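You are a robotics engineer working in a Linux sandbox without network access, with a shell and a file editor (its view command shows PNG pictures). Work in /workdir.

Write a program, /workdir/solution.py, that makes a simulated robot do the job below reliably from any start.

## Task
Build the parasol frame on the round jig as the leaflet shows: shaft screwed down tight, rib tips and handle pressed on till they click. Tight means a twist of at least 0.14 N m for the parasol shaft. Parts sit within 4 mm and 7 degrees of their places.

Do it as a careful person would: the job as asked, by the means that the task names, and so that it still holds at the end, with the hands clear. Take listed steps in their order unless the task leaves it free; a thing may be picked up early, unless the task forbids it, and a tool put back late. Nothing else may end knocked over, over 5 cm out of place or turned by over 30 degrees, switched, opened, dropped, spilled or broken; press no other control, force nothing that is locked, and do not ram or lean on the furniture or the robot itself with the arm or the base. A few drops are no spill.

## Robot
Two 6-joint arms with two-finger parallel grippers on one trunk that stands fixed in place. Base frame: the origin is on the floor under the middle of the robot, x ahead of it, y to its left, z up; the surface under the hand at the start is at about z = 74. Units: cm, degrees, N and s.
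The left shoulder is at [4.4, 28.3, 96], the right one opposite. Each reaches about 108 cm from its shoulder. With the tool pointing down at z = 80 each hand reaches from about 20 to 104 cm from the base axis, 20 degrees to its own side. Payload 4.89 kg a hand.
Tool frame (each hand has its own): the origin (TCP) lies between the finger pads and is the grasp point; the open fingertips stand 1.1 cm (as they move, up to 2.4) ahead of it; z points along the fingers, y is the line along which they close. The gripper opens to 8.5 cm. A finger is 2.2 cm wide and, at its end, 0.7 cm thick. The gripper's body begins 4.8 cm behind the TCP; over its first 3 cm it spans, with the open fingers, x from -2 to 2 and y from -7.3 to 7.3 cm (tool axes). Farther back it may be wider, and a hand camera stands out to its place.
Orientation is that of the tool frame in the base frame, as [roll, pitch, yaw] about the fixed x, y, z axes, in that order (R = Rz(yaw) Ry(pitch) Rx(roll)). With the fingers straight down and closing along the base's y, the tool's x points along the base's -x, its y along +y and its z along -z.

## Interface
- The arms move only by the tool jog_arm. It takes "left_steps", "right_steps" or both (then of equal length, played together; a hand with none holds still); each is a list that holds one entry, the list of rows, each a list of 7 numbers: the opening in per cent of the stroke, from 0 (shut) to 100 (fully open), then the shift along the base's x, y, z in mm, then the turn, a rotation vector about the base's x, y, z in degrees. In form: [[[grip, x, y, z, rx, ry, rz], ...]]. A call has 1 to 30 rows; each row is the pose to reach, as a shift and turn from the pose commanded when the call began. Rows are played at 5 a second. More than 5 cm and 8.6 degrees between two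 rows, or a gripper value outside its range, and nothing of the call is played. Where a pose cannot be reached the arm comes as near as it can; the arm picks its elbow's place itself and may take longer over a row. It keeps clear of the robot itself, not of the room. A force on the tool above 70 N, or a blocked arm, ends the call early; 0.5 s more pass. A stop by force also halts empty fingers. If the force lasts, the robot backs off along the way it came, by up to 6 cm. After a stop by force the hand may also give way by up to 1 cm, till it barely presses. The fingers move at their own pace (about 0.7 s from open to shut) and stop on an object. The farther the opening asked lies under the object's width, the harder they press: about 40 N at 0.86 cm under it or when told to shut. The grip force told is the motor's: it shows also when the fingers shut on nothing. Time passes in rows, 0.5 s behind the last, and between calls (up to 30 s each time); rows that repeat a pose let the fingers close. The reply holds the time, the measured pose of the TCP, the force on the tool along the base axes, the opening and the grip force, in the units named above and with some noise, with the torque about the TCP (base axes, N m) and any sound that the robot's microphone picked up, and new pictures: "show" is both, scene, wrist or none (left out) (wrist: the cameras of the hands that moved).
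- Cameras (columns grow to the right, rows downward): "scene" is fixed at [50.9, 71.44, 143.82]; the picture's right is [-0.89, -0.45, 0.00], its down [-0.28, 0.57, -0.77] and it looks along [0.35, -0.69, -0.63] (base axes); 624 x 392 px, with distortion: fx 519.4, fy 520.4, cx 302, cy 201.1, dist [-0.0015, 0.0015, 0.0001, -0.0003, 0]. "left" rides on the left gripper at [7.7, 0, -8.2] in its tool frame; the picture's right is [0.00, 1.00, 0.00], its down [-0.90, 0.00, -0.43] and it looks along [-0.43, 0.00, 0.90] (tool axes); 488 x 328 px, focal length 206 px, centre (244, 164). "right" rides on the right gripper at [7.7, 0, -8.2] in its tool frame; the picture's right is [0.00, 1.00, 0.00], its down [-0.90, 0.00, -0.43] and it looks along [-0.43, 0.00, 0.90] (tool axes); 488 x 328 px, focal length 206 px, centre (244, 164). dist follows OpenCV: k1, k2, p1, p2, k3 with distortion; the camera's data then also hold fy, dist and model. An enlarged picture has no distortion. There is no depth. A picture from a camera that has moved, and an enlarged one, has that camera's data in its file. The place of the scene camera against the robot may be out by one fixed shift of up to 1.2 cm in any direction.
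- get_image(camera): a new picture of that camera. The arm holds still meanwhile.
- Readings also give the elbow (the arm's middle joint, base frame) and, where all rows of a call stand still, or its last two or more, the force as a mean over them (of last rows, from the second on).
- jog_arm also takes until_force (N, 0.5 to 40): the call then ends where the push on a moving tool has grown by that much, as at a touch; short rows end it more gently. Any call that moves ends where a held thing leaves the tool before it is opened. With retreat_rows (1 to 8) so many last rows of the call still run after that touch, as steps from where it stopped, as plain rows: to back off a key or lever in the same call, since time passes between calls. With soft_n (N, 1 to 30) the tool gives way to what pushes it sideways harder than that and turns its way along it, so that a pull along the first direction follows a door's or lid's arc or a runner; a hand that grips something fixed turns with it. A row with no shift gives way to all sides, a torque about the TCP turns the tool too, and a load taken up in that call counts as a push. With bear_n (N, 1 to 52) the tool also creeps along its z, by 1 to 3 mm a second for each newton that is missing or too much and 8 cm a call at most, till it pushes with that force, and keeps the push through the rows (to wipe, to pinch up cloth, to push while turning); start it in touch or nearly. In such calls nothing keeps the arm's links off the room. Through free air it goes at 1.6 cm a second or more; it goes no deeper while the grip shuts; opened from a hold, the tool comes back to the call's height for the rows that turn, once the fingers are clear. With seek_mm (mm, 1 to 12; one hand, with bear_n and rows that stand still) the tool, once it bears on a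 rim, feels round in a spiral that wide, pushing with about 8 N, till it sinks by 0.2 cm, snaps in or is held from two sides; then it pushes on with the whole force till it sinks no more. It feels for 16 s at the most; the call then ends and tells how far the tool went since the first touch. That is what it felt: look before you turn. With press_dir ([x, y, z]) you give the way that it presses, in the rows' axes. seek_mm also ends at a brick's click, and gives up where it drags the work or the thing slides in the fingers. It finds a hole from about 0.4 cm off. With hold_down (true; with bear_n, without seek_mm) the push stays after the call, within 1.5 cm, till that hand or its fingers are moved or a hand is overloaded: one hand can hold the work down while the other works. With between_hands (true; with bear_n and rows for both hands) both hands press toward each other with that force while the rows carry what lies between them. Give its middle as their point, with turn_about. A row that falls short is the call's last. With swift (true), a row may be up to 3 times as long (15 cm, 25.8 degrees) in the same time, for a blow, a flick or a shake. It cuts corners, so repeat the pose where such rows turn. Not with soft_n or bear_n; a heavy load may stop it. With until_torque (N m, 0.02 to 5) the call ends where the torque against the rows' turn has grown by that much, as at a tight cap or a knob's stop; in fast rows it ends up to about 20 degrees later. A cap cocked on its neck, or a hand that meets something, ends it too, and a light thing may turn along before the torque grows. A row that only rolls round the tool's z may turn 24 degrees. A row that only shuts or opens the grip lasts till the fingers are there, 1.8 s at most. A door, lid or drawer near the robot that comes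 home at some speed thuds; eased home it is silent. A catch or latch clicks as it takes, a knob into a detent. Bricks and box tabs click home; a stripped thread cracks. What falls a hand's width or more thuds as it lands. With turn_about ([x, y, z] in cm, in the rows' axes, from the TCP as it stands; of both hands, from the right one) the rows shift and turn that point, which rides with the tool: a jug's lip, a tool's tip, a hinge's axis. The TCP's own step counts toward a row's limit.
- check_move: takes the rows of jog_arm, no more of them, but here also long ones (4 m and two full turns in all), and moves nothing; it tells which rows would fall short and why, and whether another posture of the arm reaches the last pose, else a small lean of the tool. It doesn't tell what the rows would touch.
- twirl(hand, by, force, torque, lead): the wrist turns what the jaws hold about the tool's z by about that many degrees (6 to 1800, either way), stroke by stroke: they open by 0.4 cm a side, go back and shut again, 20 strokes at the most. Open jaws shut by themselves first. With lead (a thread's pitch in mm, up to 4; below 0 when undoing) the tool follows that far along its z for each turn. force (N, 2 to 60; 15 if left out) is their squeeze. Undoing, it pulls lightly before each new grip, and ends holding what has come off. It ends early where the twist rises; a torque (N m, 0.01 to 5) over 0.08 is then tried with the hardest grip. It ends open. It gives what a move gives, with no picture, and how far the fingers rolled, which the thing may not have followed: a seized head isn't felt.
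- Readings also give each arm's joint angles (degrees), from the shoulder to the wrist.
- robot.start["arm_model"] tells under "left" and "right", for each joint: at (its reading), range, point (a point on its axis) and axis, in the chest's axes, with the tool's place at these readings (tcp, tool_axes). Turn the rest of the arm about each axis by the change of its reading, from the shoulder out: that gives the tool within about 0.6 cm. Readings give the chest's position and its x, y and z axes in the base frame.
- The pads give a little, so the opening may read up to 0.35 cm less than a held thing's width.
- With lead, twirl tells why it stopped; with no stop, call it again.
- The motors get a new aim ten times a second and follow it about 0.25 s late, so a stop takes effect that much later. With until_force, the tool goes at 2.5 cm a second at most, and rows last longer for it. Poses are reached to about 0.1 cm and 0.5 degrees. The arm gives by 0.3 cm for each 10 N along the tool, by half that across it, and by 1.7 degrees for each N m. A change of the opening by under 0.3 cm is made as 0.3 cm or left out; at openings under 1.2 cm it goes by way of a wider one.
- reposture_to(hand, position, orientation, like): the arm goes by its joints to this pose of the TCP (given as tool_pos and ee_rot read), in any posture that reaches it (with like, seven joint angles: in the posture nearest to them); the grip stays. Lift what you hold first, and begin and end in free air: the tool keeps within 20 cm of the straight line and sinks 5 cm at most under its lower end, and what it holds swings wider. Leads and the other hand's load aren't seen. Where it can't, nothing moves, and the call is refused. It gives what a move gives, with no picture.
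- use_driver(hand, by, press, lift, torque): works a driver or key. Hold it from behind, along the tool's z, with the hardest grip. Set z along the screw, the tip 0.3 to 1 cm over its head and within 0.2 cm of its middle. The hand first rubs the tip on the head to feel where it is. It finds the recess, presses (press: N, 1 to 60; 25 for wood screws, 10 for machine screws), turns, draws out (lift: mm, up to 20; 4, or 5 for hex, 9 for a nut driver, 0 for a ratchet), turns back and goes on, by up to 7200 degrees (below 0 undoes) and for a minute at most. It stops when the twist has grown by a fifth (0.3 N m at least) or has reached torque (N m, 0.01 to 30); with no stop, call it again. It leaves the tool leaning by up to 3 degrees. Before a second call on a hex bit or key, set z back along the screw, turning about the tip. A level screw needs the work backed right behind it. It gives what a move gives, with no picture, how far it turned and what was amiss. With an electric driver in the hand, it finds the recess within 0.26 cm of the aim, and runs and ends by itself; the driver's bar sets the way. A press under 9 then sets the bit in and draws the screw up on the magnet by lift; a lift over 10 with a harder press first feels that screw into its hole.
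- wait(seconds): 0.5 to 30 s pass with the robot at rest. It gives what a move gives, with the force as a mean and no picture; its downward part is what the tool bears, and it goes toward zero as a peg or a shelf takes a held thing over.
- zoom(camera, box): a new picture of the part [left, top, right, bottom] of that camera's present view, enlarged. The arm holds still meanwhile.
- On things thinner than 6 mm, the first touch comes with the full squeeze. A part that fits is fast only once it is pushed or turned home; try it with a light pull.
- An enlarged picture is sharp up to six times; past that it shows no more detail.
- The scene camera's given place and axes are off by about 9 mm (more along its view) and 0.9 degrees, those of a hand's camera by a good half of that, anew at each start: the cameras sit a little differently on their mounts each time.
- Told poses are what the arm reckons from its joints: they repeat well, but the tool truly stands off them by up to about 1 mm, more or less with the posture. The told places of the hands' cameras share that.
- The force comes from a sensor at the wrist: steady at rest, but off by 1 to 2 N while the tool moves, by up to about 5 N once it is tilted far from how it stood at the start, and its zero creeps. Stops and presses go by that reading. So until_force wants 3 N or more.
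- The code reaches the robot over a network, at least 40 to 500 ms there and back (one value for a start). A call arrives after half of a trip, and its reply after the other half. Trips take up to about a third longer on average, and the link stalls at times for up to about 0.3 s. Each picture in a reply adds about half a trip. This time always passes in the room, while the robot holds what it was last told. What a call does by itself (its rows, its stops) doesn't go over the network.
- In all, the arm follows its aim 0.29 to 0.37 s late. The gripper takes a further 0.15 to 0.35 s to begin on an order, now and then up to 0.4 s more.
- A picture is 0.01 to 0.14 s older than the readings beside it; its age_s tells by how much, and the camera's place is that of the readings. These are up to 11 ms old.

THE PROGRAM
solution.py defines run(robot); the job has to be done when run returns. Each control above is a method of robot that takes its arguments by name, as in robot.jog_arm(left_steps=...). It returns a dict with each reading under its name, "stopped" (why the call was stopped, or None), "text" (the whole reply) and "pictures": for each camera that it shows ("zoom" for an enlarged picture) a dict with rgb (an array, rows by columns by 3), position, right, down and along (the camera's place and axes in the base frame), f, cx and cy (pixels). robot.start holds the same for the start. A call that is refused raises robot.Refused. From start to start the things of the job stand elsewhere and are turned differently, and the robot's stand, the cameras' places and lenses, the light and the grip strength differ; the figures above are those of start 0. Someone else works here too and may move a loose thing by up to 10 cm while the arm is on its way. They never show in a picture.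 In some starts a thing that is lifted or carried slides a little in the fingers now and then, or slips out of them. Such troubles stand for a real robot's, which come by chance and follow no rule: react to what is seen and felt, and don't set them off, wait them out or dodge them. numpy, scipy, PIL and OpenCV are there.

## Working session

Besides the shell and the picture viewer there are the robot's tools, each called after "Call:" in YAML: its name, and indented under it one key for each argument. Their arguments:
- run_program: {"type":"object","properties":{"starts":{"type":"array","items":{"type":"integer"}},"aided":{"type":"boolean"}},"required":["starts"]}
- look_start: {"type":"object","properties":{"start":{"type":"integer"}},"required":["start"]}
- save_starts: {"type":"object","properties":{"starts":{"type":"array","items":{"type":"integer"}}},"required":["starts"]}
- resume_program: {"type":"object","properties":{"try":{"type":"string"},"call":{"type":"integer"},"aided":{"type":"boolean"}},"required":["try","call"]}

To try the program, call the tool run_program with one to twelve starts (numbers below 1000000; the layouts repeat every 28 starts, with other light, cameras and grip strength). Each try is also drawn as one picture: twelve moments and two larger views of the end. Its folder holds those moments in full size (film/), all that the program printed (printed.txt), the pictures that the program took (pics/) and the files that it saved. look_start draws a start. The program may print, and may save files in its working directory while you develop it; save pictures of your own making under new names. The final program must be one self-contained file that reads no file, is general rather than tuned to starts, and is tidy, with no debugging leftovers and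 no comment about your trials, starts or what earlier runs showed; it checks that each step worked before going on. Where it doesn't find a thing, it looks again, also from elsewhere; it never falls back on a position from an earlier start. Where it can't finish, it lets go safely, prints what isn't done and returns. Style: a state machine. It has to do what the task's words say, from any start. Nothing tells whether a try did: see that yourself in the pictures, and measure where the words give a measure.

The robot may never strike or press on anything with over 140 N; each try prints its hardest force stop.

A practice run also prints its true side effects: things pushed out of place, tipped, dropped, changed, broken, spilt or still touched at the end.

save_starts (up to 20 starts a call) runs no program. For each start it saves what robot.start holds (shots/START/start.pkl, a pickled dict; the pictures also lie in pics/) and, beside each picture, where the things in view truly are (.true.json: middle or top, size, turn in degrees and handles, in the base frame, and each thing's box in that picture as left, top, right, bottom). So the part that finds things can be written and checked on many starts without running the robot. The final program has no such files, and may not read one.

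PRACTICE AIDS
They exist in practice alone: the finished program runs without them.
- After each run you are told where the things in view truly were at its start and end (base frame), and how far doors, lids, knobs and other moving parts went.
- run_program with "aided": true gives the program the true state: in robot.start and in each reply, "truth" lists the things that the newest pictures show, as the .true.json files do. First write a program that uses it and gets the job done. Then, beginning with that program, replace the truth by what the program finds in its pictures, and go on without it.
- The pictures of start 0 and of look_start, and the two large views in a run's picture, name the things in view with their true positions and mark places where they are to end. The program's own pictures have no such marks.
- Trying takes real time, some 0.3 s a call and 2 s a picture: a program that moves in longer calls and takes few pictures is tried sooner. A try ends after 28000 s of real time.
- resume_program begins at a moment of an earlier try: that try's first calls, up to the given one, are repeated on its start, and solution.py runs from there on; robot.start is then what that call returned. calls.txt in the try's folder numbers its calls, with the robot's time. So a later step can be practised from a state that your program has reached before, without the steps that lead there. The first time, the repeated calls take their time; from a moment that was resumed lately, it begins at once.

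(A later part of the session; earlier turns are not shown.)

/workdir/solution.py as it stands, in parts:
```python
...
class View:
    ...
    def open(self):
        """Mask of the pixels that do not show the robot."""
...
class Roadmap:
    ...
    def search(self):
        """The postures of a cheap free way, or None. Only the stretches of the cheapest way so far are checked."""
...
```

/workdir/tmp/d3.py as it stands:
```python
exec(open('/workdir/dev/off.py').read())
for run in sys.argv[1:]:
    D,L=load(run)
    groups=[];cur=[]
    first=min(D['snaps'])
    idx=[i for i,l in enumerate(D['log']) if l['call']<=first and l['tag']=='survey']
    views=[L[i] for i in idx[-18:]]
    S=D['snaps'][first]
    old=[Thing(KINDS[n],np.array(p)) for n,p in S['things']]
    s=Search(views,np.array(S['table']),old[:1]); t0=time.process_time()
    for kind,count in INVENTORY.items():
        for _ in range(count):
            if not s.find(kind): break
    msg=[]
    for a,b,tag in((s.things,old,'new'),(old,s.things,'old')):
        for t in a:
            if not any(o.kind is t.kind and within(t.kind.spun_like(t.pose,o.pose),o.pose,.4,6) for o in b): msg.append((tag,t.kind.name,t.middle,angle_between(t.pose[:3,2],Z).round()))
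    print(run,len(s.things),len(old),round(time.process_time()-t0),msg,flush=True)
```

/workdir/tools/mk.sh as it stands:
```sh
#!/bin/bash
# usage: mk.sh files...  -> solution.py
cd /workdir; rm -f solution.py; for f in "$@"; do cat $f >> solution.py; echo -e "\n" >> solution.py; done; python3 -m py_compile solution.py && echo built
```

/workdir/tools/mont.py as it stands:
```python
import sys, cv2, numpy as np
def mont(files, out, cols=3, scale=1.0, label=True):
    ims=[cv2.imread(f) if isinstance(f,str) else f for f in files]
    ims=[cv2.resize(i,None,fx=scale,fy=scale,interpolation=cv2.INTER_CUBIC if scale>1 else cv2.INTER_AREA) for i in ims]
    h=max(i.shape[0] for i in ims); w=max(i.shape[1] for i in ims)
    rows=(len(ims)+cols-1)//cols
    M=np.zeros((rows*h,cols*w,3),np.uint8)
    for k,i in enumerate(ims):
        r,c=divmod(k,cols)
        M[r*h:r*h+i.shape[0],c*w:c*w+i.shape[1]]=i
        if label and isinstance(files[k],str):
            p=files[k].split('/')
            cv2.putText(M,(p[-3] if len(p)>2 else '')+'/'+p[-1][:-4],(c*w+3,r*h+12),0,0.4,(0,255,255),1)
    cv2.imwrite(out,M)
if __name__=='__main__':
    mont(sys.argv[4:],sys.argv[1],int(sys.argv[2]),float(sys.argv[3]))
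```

```bash
cd /workdir && cat src/a_geometry.py | head -60 && cat src/g_motion.py
```

```text
"""Builds the parasol frame on its jig. Units: cm, degrees, N; poses are 4x4 matrices in the base frame."""
import itertools
from collections import defaultdict
from dataclasses import dataclass, field, replace
from enum import Enum, auto
from functools import cached_property, lru_cache
from operator import itemgetter
from typing import NamedTuple

import cv2
import numpy as np
from numpy.linalg import inv, norm
from scipy.ndimage import map_coordinates, maximum_filter, uniform_filter
from scipy.optimize import linear_sum_assignment
from scipy.sparse.csgraph import dijkstra
from scipy.spatial.transform import Rotation


class Trouble(Exception):
    """A step did not work; the message says what was seen or felt."""


# ---------------------------------------------------------------- geometry

X, Y, Z = np.eye(3)


def frame(position=(0, 0, 0), axes=np.eye(3)):
    position, axes = np.asarray(position, float), np.asarray(axes, float)
    pose = np.zeros(np.broadcast_shapes(position.shape[:-1], axes.shape[:-2]) + (4, 4))
    pose[..., :3, :3], pose[..., :3, 3], pose[..., 3, 3] = axes, position, 1
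    return pose


def shift(x=0.0, y=0.0, z=0.0):
    return frame((x, y, z))


def turn(axis, degrees):
    return frame(axes=Rotation.from_rotvec(np.multiply.outer(degrees, axis), degrees=True).as_matrix())


def twist(six):
    """Pose from a shift and a rotation vector."""
    return frame(six[:3], cv2.Rodrigues(np.radians(six[3:6]))[0])


def rotation_vector(axes):
    return Rotation.from_matrix(axes).as_rotvec(degrees=True)


def origin(pose):
    return pose[..., :3, 3]


def heading(vector):
    return np.degrees(np.arctan2(vector[1], vector[0]))


def unit(vectors):
# ---------------------------------------------------------------- moving the arms

TOUCH = 4.0
TRAVEL_MARGIN = 2.2
ARM_MARGIN = 3.0
PASSING_MARGIN = 0.8
VIEW_LEANS = np.array([6, 20, 33, 46, 58, 70, 82])
VIEW_DIRECTIONS = (turn(Z, np.arange(0, 360, 15)) @ turn(Y, 180 - VIEW_LEANS)[:, None]).reshape(-1, 4, 4)
VIEW_ROLLS = turn(Z, np.arange(0, 360, 30))
ATTITUDES = (VIEW_DIRECTIONS[:, None] @ VIEW_ROLLS).reshape(-1, 4, 4)


class Roadmap:
    """Finds an arm's way to a goal posture, `margin` clear of all things. Between postures the joints turn evenly."""

    def __init__(self, arm, goal, margin):
        self.arm, self.margin, self.solids, self.random = arm, margin, arm.cell.obstacles(arm), arm.cell.random
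        self.ends = np.array([arm.joints, goal])

    def scatter(self, pose, spread, count):
        """Random poses round a pose."""
        turns = Rotation.from_rotvec(self.random.normal(0, 2.5 * spread, (count, 3)), True).as_matrix()
        return frame(self.random.normal(origin(pose), spread, (count, 3)), turns @ pose[:3, :3])

    def detours(self):
        """Postures above, behind, beside and between the ends."""
        sign, home, random = self.arm.sign, self.arm.home, self.random
        poses = [home]
        for end in forward(sign, self.ends)[0]:
            homeward = unit((origin(home) - origin(end)) * [1, 1, 0])
            poses += [frame(up * Z + back * homeward) @ end
                      for up in (0, 2.5, 5, 9, 15, 24) for back in (0, 5, 12, 24) if up or back]
            poses += [end @ shift(z=-5), end @ shift(z=-12), *self.scatter(shift(z=6) @ end, 4.7, 30)]
        between = forward(sign, np.linspace(*self.ends, 100))[0]
        postures = inverse(sign, np.vstack([poses, frame(random.normal([0, 0, 5], [8, 8, 5], (100, 3))) @ between]))
        postures = postures[np.isfinite(postures[:, 0])]
        a, b = random.choice(postures, (2, 100))
        return np.vstack([postures, a + (b - a) * (0.7 * random.random((100, 1)) + 0.3 * random.random(a.shape))])

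    def hazard(self, joints):
        """How bad it would be to lose a held part in each posture: the higher it is, the farther it may bounce."""
        arm = self.arm
        if arm.load is None:
            return np.zeros(joints.shape[:-1])
        (front, _, level), (_, left, _) = arm.cell.table
        x, y, z = np.moveaxis(apply(forward(arm.sign, joints)[0] @ arm.hold, arm.load.kind.middle), -1, 0)
        height, inland = np.maximum(z - level, 0), np.maximum(np.minimum(x - front, left - y), -2)
        return height / 8 + 12 * np.exp(-inland / (1 + 0.4 * height))

    def toll(self, first, last):
        return 12 + swing(first, last) * (1 + self.hazard(np.linspace(first, last, 12)).mean(0))

    def needed(self, room, gone):
        """The room that is asked for at distances from an end that has so much; near a cramped end, less will do."""
        return np.clip(room - 0.15 + self.margin * gone / 30, np.minimum(room - 0.15 + gone / 8, 0.15), self.margin)

    def snag(self, first, last):
        """The posture between two others that lacks the most room, if any does. A narrow way is gone over twice."""
        for step in (1.3, 0.4):
            path = np.linspace(first, last, int(swing(first, last) / step) + 5)
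            room, gone = self.arm.room(path, self.solids), swing(first, path)
            lack = np.minimum(self.needed(room[0], gone), self.needed(room[-1], gone[::-1])) - room
            if lack.max() > 0:
                return path[lack.argmax()]
            if room.min() > 0.5:
                break
        return None

    def search(self):
        """The postures of a cheap free way, or None. Only the stretches of the cheapest way so far are checked."""
        if self.arm.room(self.ends, self.solids)[1] < -0.3:
            return None
        detours = self.detours()
        nodes = np.vstack([self.ends, detours[self.arm.room(detours, self.solids) > self.margin]])
        lengths, hazards = swing(nodes[:, None], nodes), self.hazard(nodes)
        costs = 12 + lengths * (1 + (hazards[:, None] + hazards) / 2)
        checked = np.zeros(costs.shape, bool)
        while checked.sum() < 400:
            before, way = dijkstra(costs, indices=0, return_predecessors=True)[1], [1]
            if before[1] < 0:
                break
            while way[0] != 0:
                way.insert(0, before[way[0]])
            unchecked = [edge for edge in zip(way, way[1:]) if not checked[edge]]
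            if not unchecked:
                return nodes[way]
            for i, j in unchecked:
                checked[i, j] = True
                if (snag := self.snag(nodes[i], nodes[j])) is None:
                    costs[i, j] = self.toll(nodes[i], nodes[j])
                else:
                    away = swing(nodes, snag)
                    passing = np.sqrt(np.abs(away[:, None] + away - lengths) * lengths / 2)
                    costs *= 1 + 0.12 * np.exp(-passing / 6) * ~checked
                    costs[i, j] = 0
        return None

    def ease(self, way):
        """Shifts the corners of a way, a little at a time, to where it costs less and a long load has room to spare."""
        sign = self.arm.sign
        self.margin += self.arm.load.kind.radius / 10
        for spread, i in itertools.product(np.geomspace(3, 0.8, 8), range(1, len(way) - 1)):
            trials = np.vstack([way[i], inverse(sign, self.scatter(forward(sign, way[i])[0], spread, 40))])
            tolls = self.toll(way[i - 1], trials) + self.toll(trials, way[i + 1])
            for trial in trials[np.argsort(tolls)[:(tolls < tolls[0]).sum():3]]:
                if (self.arm.room(trial[None], self.solids)[0] > self.margin
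                        and self.snag(way[i - 1], trial) is None and self.snag(trial, way[i + 1]) is None):
                    way[i] = trial
                    break
        return way


class Arm:
    """One arm with its gripper; `load` is the thing it holds and `hold` that thing's pose in the tool frame.

    While the other arm works it waits at `home`, or at the pose `offer` if it holds its load out to be taken.
    """

    def __init__(self, cell, side):
        self.cell, self.side, self.sign = cell, side, 1 if side == "right" else -1
        self.opening = min(self.width, STROKE)
        self.load = self.hold = self.station = self.offer = None
        self.home = shift(42, -30 * self.sign, 106) @ DOWN
        self.lens = Lens()
        self.first_view = View(cell.readings["pictures"][side], self.lens, self.solids)
        self.camera = inv(self.pose) @ self.first_view.told

    def reading(self, name):
        return np.array(self.cell.readings[f"{self.side}_{name}"], float)

    @property
    def pose(self):
        return frame(self.reading("tool_pos"), Rotation.from_euler("xyz", self.reading("ee_rot"), True).as_matrix())

    @property
    def joints(self):
        return np.delete(self.reading("joint angles"), 2)

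    @property
    def width(self):
        return float(self.reading("gripper_width"))

    @property
    def force(self):
        return self.reading("wrist_force")

    @property
    def gripping(self):
        return self.width > self.opening + 0.1 and self.reading("grip_force") > 5

    @property
    def other(self):
        return self.cell.left if self is self.cell.right else self.cell.right

    @property
    def solids(self):
        links = forward(self.sign, self.joints)[1]
        return moved(self.pose, hand_solids(self.width)) + [capsule(*link) for link in links]

    @property
    def waiting(self):
        return self.home if self.offer is None else self.offer

    @property
    def margin(self):
        return ARM_MARGIN if self.offer is None else PASSING_MARGIN

    @property
    def parked(self):
        """The room that the arm takes up while it waits."""
        links = forward(self.sign, inverse(self.sign, self.waiting))[1]
        hand = hand_solids(STROKE if self.offer is None else self.width)
        return grown(moved(self.waiting, hand) + [capsule(*link) for link in links], self.margin)

    def clearance(self, joints, solids, width, cargo=None):
        """Smallest distance of arm, hand and cargo (balls in the tool frame) from the solids, for each posture."""
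        pose, links = forward(self.sign, joints)
        hand = hand_balls(round(width, 1))
        hand = hand if cargo is None else np.vstack([hand, cargo])
        centres = [apply(pose, hand[:, :3])] + [np.linspace(a, b, 7, axis=-2) for a, b, _ in links]
        radii = np.concatenate([hand[:, 3]] + [np.full(7, radius + 1) for *_, radius in links])
        return gaps(solids, np.concatenate(centres, -2), radii).min(-1)

    def room(self, joints, solids):
        if self.load is None:
            return self.clearance(joints, solids, self.opening)
        cargo = np.vstack([carried(self.load.kind, self.hold), throat(self.station.width)])
        return self.clearance(joints, solids, self.width, cargo)

    def jog(self, poses, start=None, **options):
        """Plays poses as rows; returns why the call stopped early, or None."""
        offsets, turns = difference(np.asarray(poses), self.pose if start is None else start)
        rows = np.column_stack([np.full(len(offsets), 100 * self.opening / STROKE), 10 * offsets, turns])
        return self.cell.call("jog_arm", **{f"{self.side}_steps": [rows.tolist()]}, **options)["stopped"]

    def grip(self, opening):
        self.opening = float(np.clip(opening, 0, STROKE))
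        self.jog([self.pose] * 3)

    def line(self, target, step=1.5, rest=2, **options):
        """Goes straight to a pose at `step` cm a row, and stays there for `rest` rows."""
        start = self.pose
        offset, rotation = difference(target, start)
        count = int(np.clip(np.ceil(max(norm(offset) / step, norm(rotation) / 6)), 1, 30 - rest))
        shares = np.minimum(np.arange(1, count + rest + 1) / count, 1)
        return self.jog([about(origin(start), twist(share * np.r_[offset, rotation])) @ start for share in shares],
                        **options)

    def settle(self, target):
        """Takes out what is left of the distance to a pose in free air."""
        for _ in range(3):
            offset, rotation = difference(target, self.pose)
            if norm(offset) < 0.08 and norm(rotation) < 0.5:
                return
            self.line(target)

    def play(self, poses):
        """Goes through any number of poses, a row for each, and comes to rest at the last.

        A held part may have slid in the fingers, so the arm feels for a touch and draws the part back from it.
        """
        poses = np.array([self.pose, *poses, poses[-1], poses[-1]])
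        guard = {"until_force": 2 * TOUCH} if self.load else {}
        for first in range(1, len(poses), 30):
            rows = poses[first:first + 30]
            stopped = self.jog(rows, poses[first - 1], **guard)
            if stopped or not within(self.pose, rows[-1], 2, 8):
                if self.load and self.gripping:
                    offsets, turns = difference(poses, self.pose)
                    reached = (norm(offsets, axis=1) + norm(turns, axis=1) / 2).argmin()
                    self.line(poses[max(reached - 1, 0)], step=0.5)
                raise Trouble(f"the {self.side} arm stopped on its way: {stopped or 'it fell short'}")

    def sweep(self, goal):
        """Turns the joints evenly to a posture, easing in and out."""
        path = np.linspace(self.joints, goal, 120)
        poses = forward(self.sign, path)[0]
        offsets, turns = difference(poses[1:], poses[:-1])
        effort = np.maximum.reduce([norm(offsets, axis=1) / 4.2, norm(turns, axis=1) / 7.5,
                                    np.abs(np.diff(path, axis=0)).max(1) / 9 + 1e-6])
        effort = np.r_[0, np.cumsum(effort)]
        speeds = np.r_[0.4, np.ones(int(np.ceil(effort[-1]))), 0.6, 0.25]
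        shares = np.interp(np.cumsum(speeds) / speeds.sum() * effort[-1], effort, np.linspace(0, 1, 120))
        self.play(forward(self.sign, path[0] + np.outer(shares, goal - path[0]))[0])

    def route(self, goal):
        """Postures that lead to a goal posture, with as much room round them as can be had; None if there are none."""
        for share in (1, 0.5, 0.25):
            roadmap = Roadmap(self, goal, TRAVEL_MARGIN * share)
            if ways := [way for _ in range(6 if self.load else 1) if (way := roadmap.search()) is not None]:
                way = min(ways, key=lambda way: roadmap.toll(way[:-1], way[1:]).sum())
                return (roadmap.ease(way) if self.load else way)[1:]
        return None

    def follow(self, way):
        for posture in way:
            if np.abs(posture - self.joints).max() > 0.5:
                self.sweep(posture)

    def way_to(self, target):
        goal = inverse(self.sign, target)
        return self.route(goal) if np.isfinite(goal[0]) else None

    def travel(self, target):
        if (way := self.way_to(target)) is None:
            self.cell.mishaps.append(target)
            raise Trouble(f"the {self.side} arm has no free way to {origin(target).round()}")
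        self.follow(way)

    def park(self):
        """Goes to the waiting pose; if the other arm is in the way, that goes first."""
        if not within(self.pose, self.waiting, 0.5, 2):
            if self.way_to(self.waiting) is None:
                self.other.travel(self.other.waiting)
            self.travel(self.waiting)

    def box_round(self, points):
        """The part of the hand camera's present view that shows some points."""
        first = self.first_view
        size = np.array(first.raw.shape[1::-1])
        pixels = np.clip(first.pixels(apply(first.told @ inv(self.pose @ self.camera), points)), 0, size)
        half = size / 2 * np.clip(((np.ptp(pixels, axis=0) * 1.2 + 24) / size).max(), 1 / 6, 1)
        middle = np.clip((pixels.min(0) + pixels.max(0)) / 2, half, size - half)
        return np.rint([*(middle - half), *(middle + half)]).astype(int).tolist()

    def picture(self, points=None):
        """A new view from where the hand is, enlarged to show just the points if any are given."""
        if points is None:
            picture = self.cell.call("get_image", camera=self.side)["pictures"][self.side]
        else:
            picture = self.cell.call("zoom", camera=self.side, box=self.box_round(points))["pictures"]["zoom"]
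        return View(picture, self.lens, self.solids + self.other.solids)

    def face(self, target, distances, wish, aim=(-14, 0, 0), reserved=()):
        """Brings the camera to where it faces a point; `wish` gives the cost of camera poses [place, roll].

        The camera is turned by `aim` from there, so that the point shows clear of the fingers.
        The arm ends well away from the `reserved` solids.
        """
        places = np.concatenate([frame(target) @ VIEW_DIRECTIONS @ shift(z=-distance) for distance in distances])
        cameras = places[:, None] @ VIEW_ROLLS @ twist(np.r_[0.0, 0, 0, aim])
        tools = cameras @ inv(self.camera)
        joints = inverse(self.sign, tools)
        costs = wish(cameras) + strain(joints) / 3 + np.nan_to_num(swing(self.joints, joints)) / 90
        order = np.argsort(costs, axis=None)[:min(np.isfinite(costs).sum(), 2400)]
        solids, failures = self.cell.obstacles(self) + grown(reserved, ARM_MARGIN / 2), 0
        for batch in np.array_split(order, 40):
            clear = batch[self.room(joints.reshape(-1, 6)[batch], solids) > TRAVEL_MARGIN] if len(batch) else []
            if len(clear) and failures < 3:
                way = self.route(joints.reshape(-1, 6)[clear[0]])
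                if way is not None:
                    return self.follow(way)
                failures += 1
        raise Trouble(f"the {self.side} camera finds no place to look from")

    def watch(self, points, solids, avoid, reserved=()):
        """An enlarged view of points from a new place: few are hidden by the solids, none seen along `avoid`."""
        def wish(cameras):
            rays = origin(cameras[:, :1]) - points.mean(0)
            covered = hidden(solids, origin(cameras[:, :1]), points + 0.3 * unit(rays)).mean(1, keepdims=True)
            return (7 * covered + 2.5 * ((unit(rays) @ np.transpose(avoid)) ** 2).sum(-1) + norm(rays, axis=-1) / 25
                    + 1.2 * (norm(origin(cameras) - origin(self.pose @ self.camera), axis=-1) < 11))

        self.face(points.mean(0), (22, 29, 38, 50), wish, reserved=reserved)
        return self.picture(points)


class Cell:
    """The robot with its latest readings, and what is known of the things round it."""

    def __init__(self, robot):
        self.robot, self.readings = robot, dict(robot.start)
        self.left, self.right = self.arms = Arm(self, "left"), Arm(self, "right")
        self.table, self.furniture, self.things = None, [], []
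        self.clicks, self.mishaps = 0, []
        self.random = np.random.default_rng(0)

    def call(self, control, **arguments):
        reply = getattr(self.robot, control)(**arguments)
        self.readings.update(reply)
        self.clicks += any(sound in str(reply.get("heard")) for sound in ("snap", "click"))
        for arm in self.arms:
            if arm.load:
                arm.load.pose = arm.pose @ arm.hold
        return reply

    @property
    def holder(self):
        return next((arm for arm in self.arms if arm.load and arm.offer is None), None)

    def scenery(self, *without):
        return self.furniture + [solid for thing in self.things if thing not in without for solid in thing.solids]

    def obstacles(self, arm, *without):
        return self.scenery(arm.load, *without) + grown(arm.other.solids, arm.other.margin)
```

```bash
cd /workdir && export OMP_NUM_THREADS=1; sed "s#exec(open('/workdir/dev/off.py').read())#exec(open('/workdir/dev/off.py').read().replace('/workdir/src/','/workdir/bak/src_16/'))#" tmp/d3.py > tmp/d3o.py; (timeout 300 python3 tmp/d3o.py 040_start128 040_start131 040_start133 > tmp/o1.txt 2>&1 &); timeout 300 python3 tmp/d3o.py 040_start135 042_start146 042_start145; sleep 5; cat tmp/o1.txt; awk 'length>120' src/*.py; tools/mk.sh src/*.py; python3 - <<'E'
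import ast,re,collections
src=open('/workdir/solution.py').read(); t=ast.parse(src)
words=collections.Counter(re.findall(r'[A-Za-z_]\w*',src))
for n in ast.walk(t):
    if isinstance(n,(ast.FunctionDef,ast.ClassDef)) and words[n.name]<2 and words[n.name.upper()]<1: print('unused',n.name)
    if isinstance(n,ast.Name) and isinstance(n.ctx,ast.Store) and words[n.id]<2: print('unused',n.id)
    if isinstance(n,(ast.Import,ast.ImportFrom)):
        for a in n.names:
            if words[a.asname or a.name]<2: print('unused import',a.name)
for f in ast.walk(t):
    if isinstance(f,ast.FunctionDef):
        st={n.id for n in ast.walk(f) if isinstance(n,ast.Name) and isinstance(n.ctx,ast.Store)}|{a.arg for a in f.args.args}
        ld={n.id for n in ast.walk(f) if isinstance(n,ast.Name) and isinstance(n.ctx,ast.Load)}
        u=st-ld-{'_','self'}
        if u: print(f.name,u)
print(len(src.split('\n')), [l for l in src.split('\n') if re.search(r'open\(|truth|pickle|start ?\d|trial run',l)])
E
grep -n '#' solution.py | head -30
```

```text
040_start135 22 22 29 [('new', 'rib tip', array([ 69.87, -36.95,  75.22]), np.float64(89.0)), ('old', 'rib tip', array([ 69.78, -36.95,  75.23]), np.float64(89.0))]
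042_start146 22 22 26 [('new', 'rib tip', array([ 72.18, -45.9 ,  75.28]), np.float64(91.0)), ('old', 'rib tip', array([ 72.09, -45.93,  75.27]), np.float64(89.0))]
042_start145 22 22 29 []
040_start128 22 22 28 [('new', 'rib tip', array([ 77.07, -36.48,  75.24]), np.float64(89.0)), ('old', 'rib tip', array([ 77.01, -36.53,  75.25]), np.float64(89.0))]
040_start131 22 22 23 [('new', 'rib tip', array([ 74.23, -58.29,  75.31]), np.float64(91.0)), ('old', 'rib tip', array([ 74.3 , -58.55,  75.29]), np.float64(89.0))]
040_start133 21 22 27 [('new', 'rib tip', array([ 67.83, -48.9 ,  75.31]), np.float64(91.0)), ('old', 'leaflet', array([106.84,  -9.92,  87.21]), np.float64(0.0)), ('old', 'rib tip', array([ 67.69, -48.92,  75.29]), np.float64(89.0))]
built
unused __post_init__
2514 ['    def open(self):']
23:# ---------------------------------------------------------------- geometry
216:# ---------------------------------------------------------------- model of the arms
316:# ---------------------------------------------------------------- colours
317:# Each function tells, from 0 to 1, how well balanced (r, g, b) values fit a material.
367:# ---------------------------------------------------------------- models of the things
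557:# ---------------------------------------------------------------- matching models to pictures
764:# ---------------------------------------------------------------- finding things on the table
1043:# ---------------------------------------------------------------- moving the arms
1400:# ---------------------------------------------------------------- getting to know the workplace
1491:# ---------------------------------------------------------------- choosing grips and stopovers
1734:# ---------------------------------------------------------------- handling parts
2125:# ---------------------------------------------------------------- the job
```

```bash
cd /workdir && tools/e <<'E'
sub('e_','    def open(self):','    def unmasked(self):','np.where(self.open, likeness','np.where(self.unmasked, likeness')
E
grep -n '\.open\b' src/*.py; tools/mk.sh src/*.py && cp -r src bak/src_17 && cp solution.py bak/solution_17.py && python3 -c "import solution" && OMP_NUM_THREADS=1 timeout 200 python3 tmp/d3.py 042_start145
```

```text
built
042_start145 22 22 36 []
```

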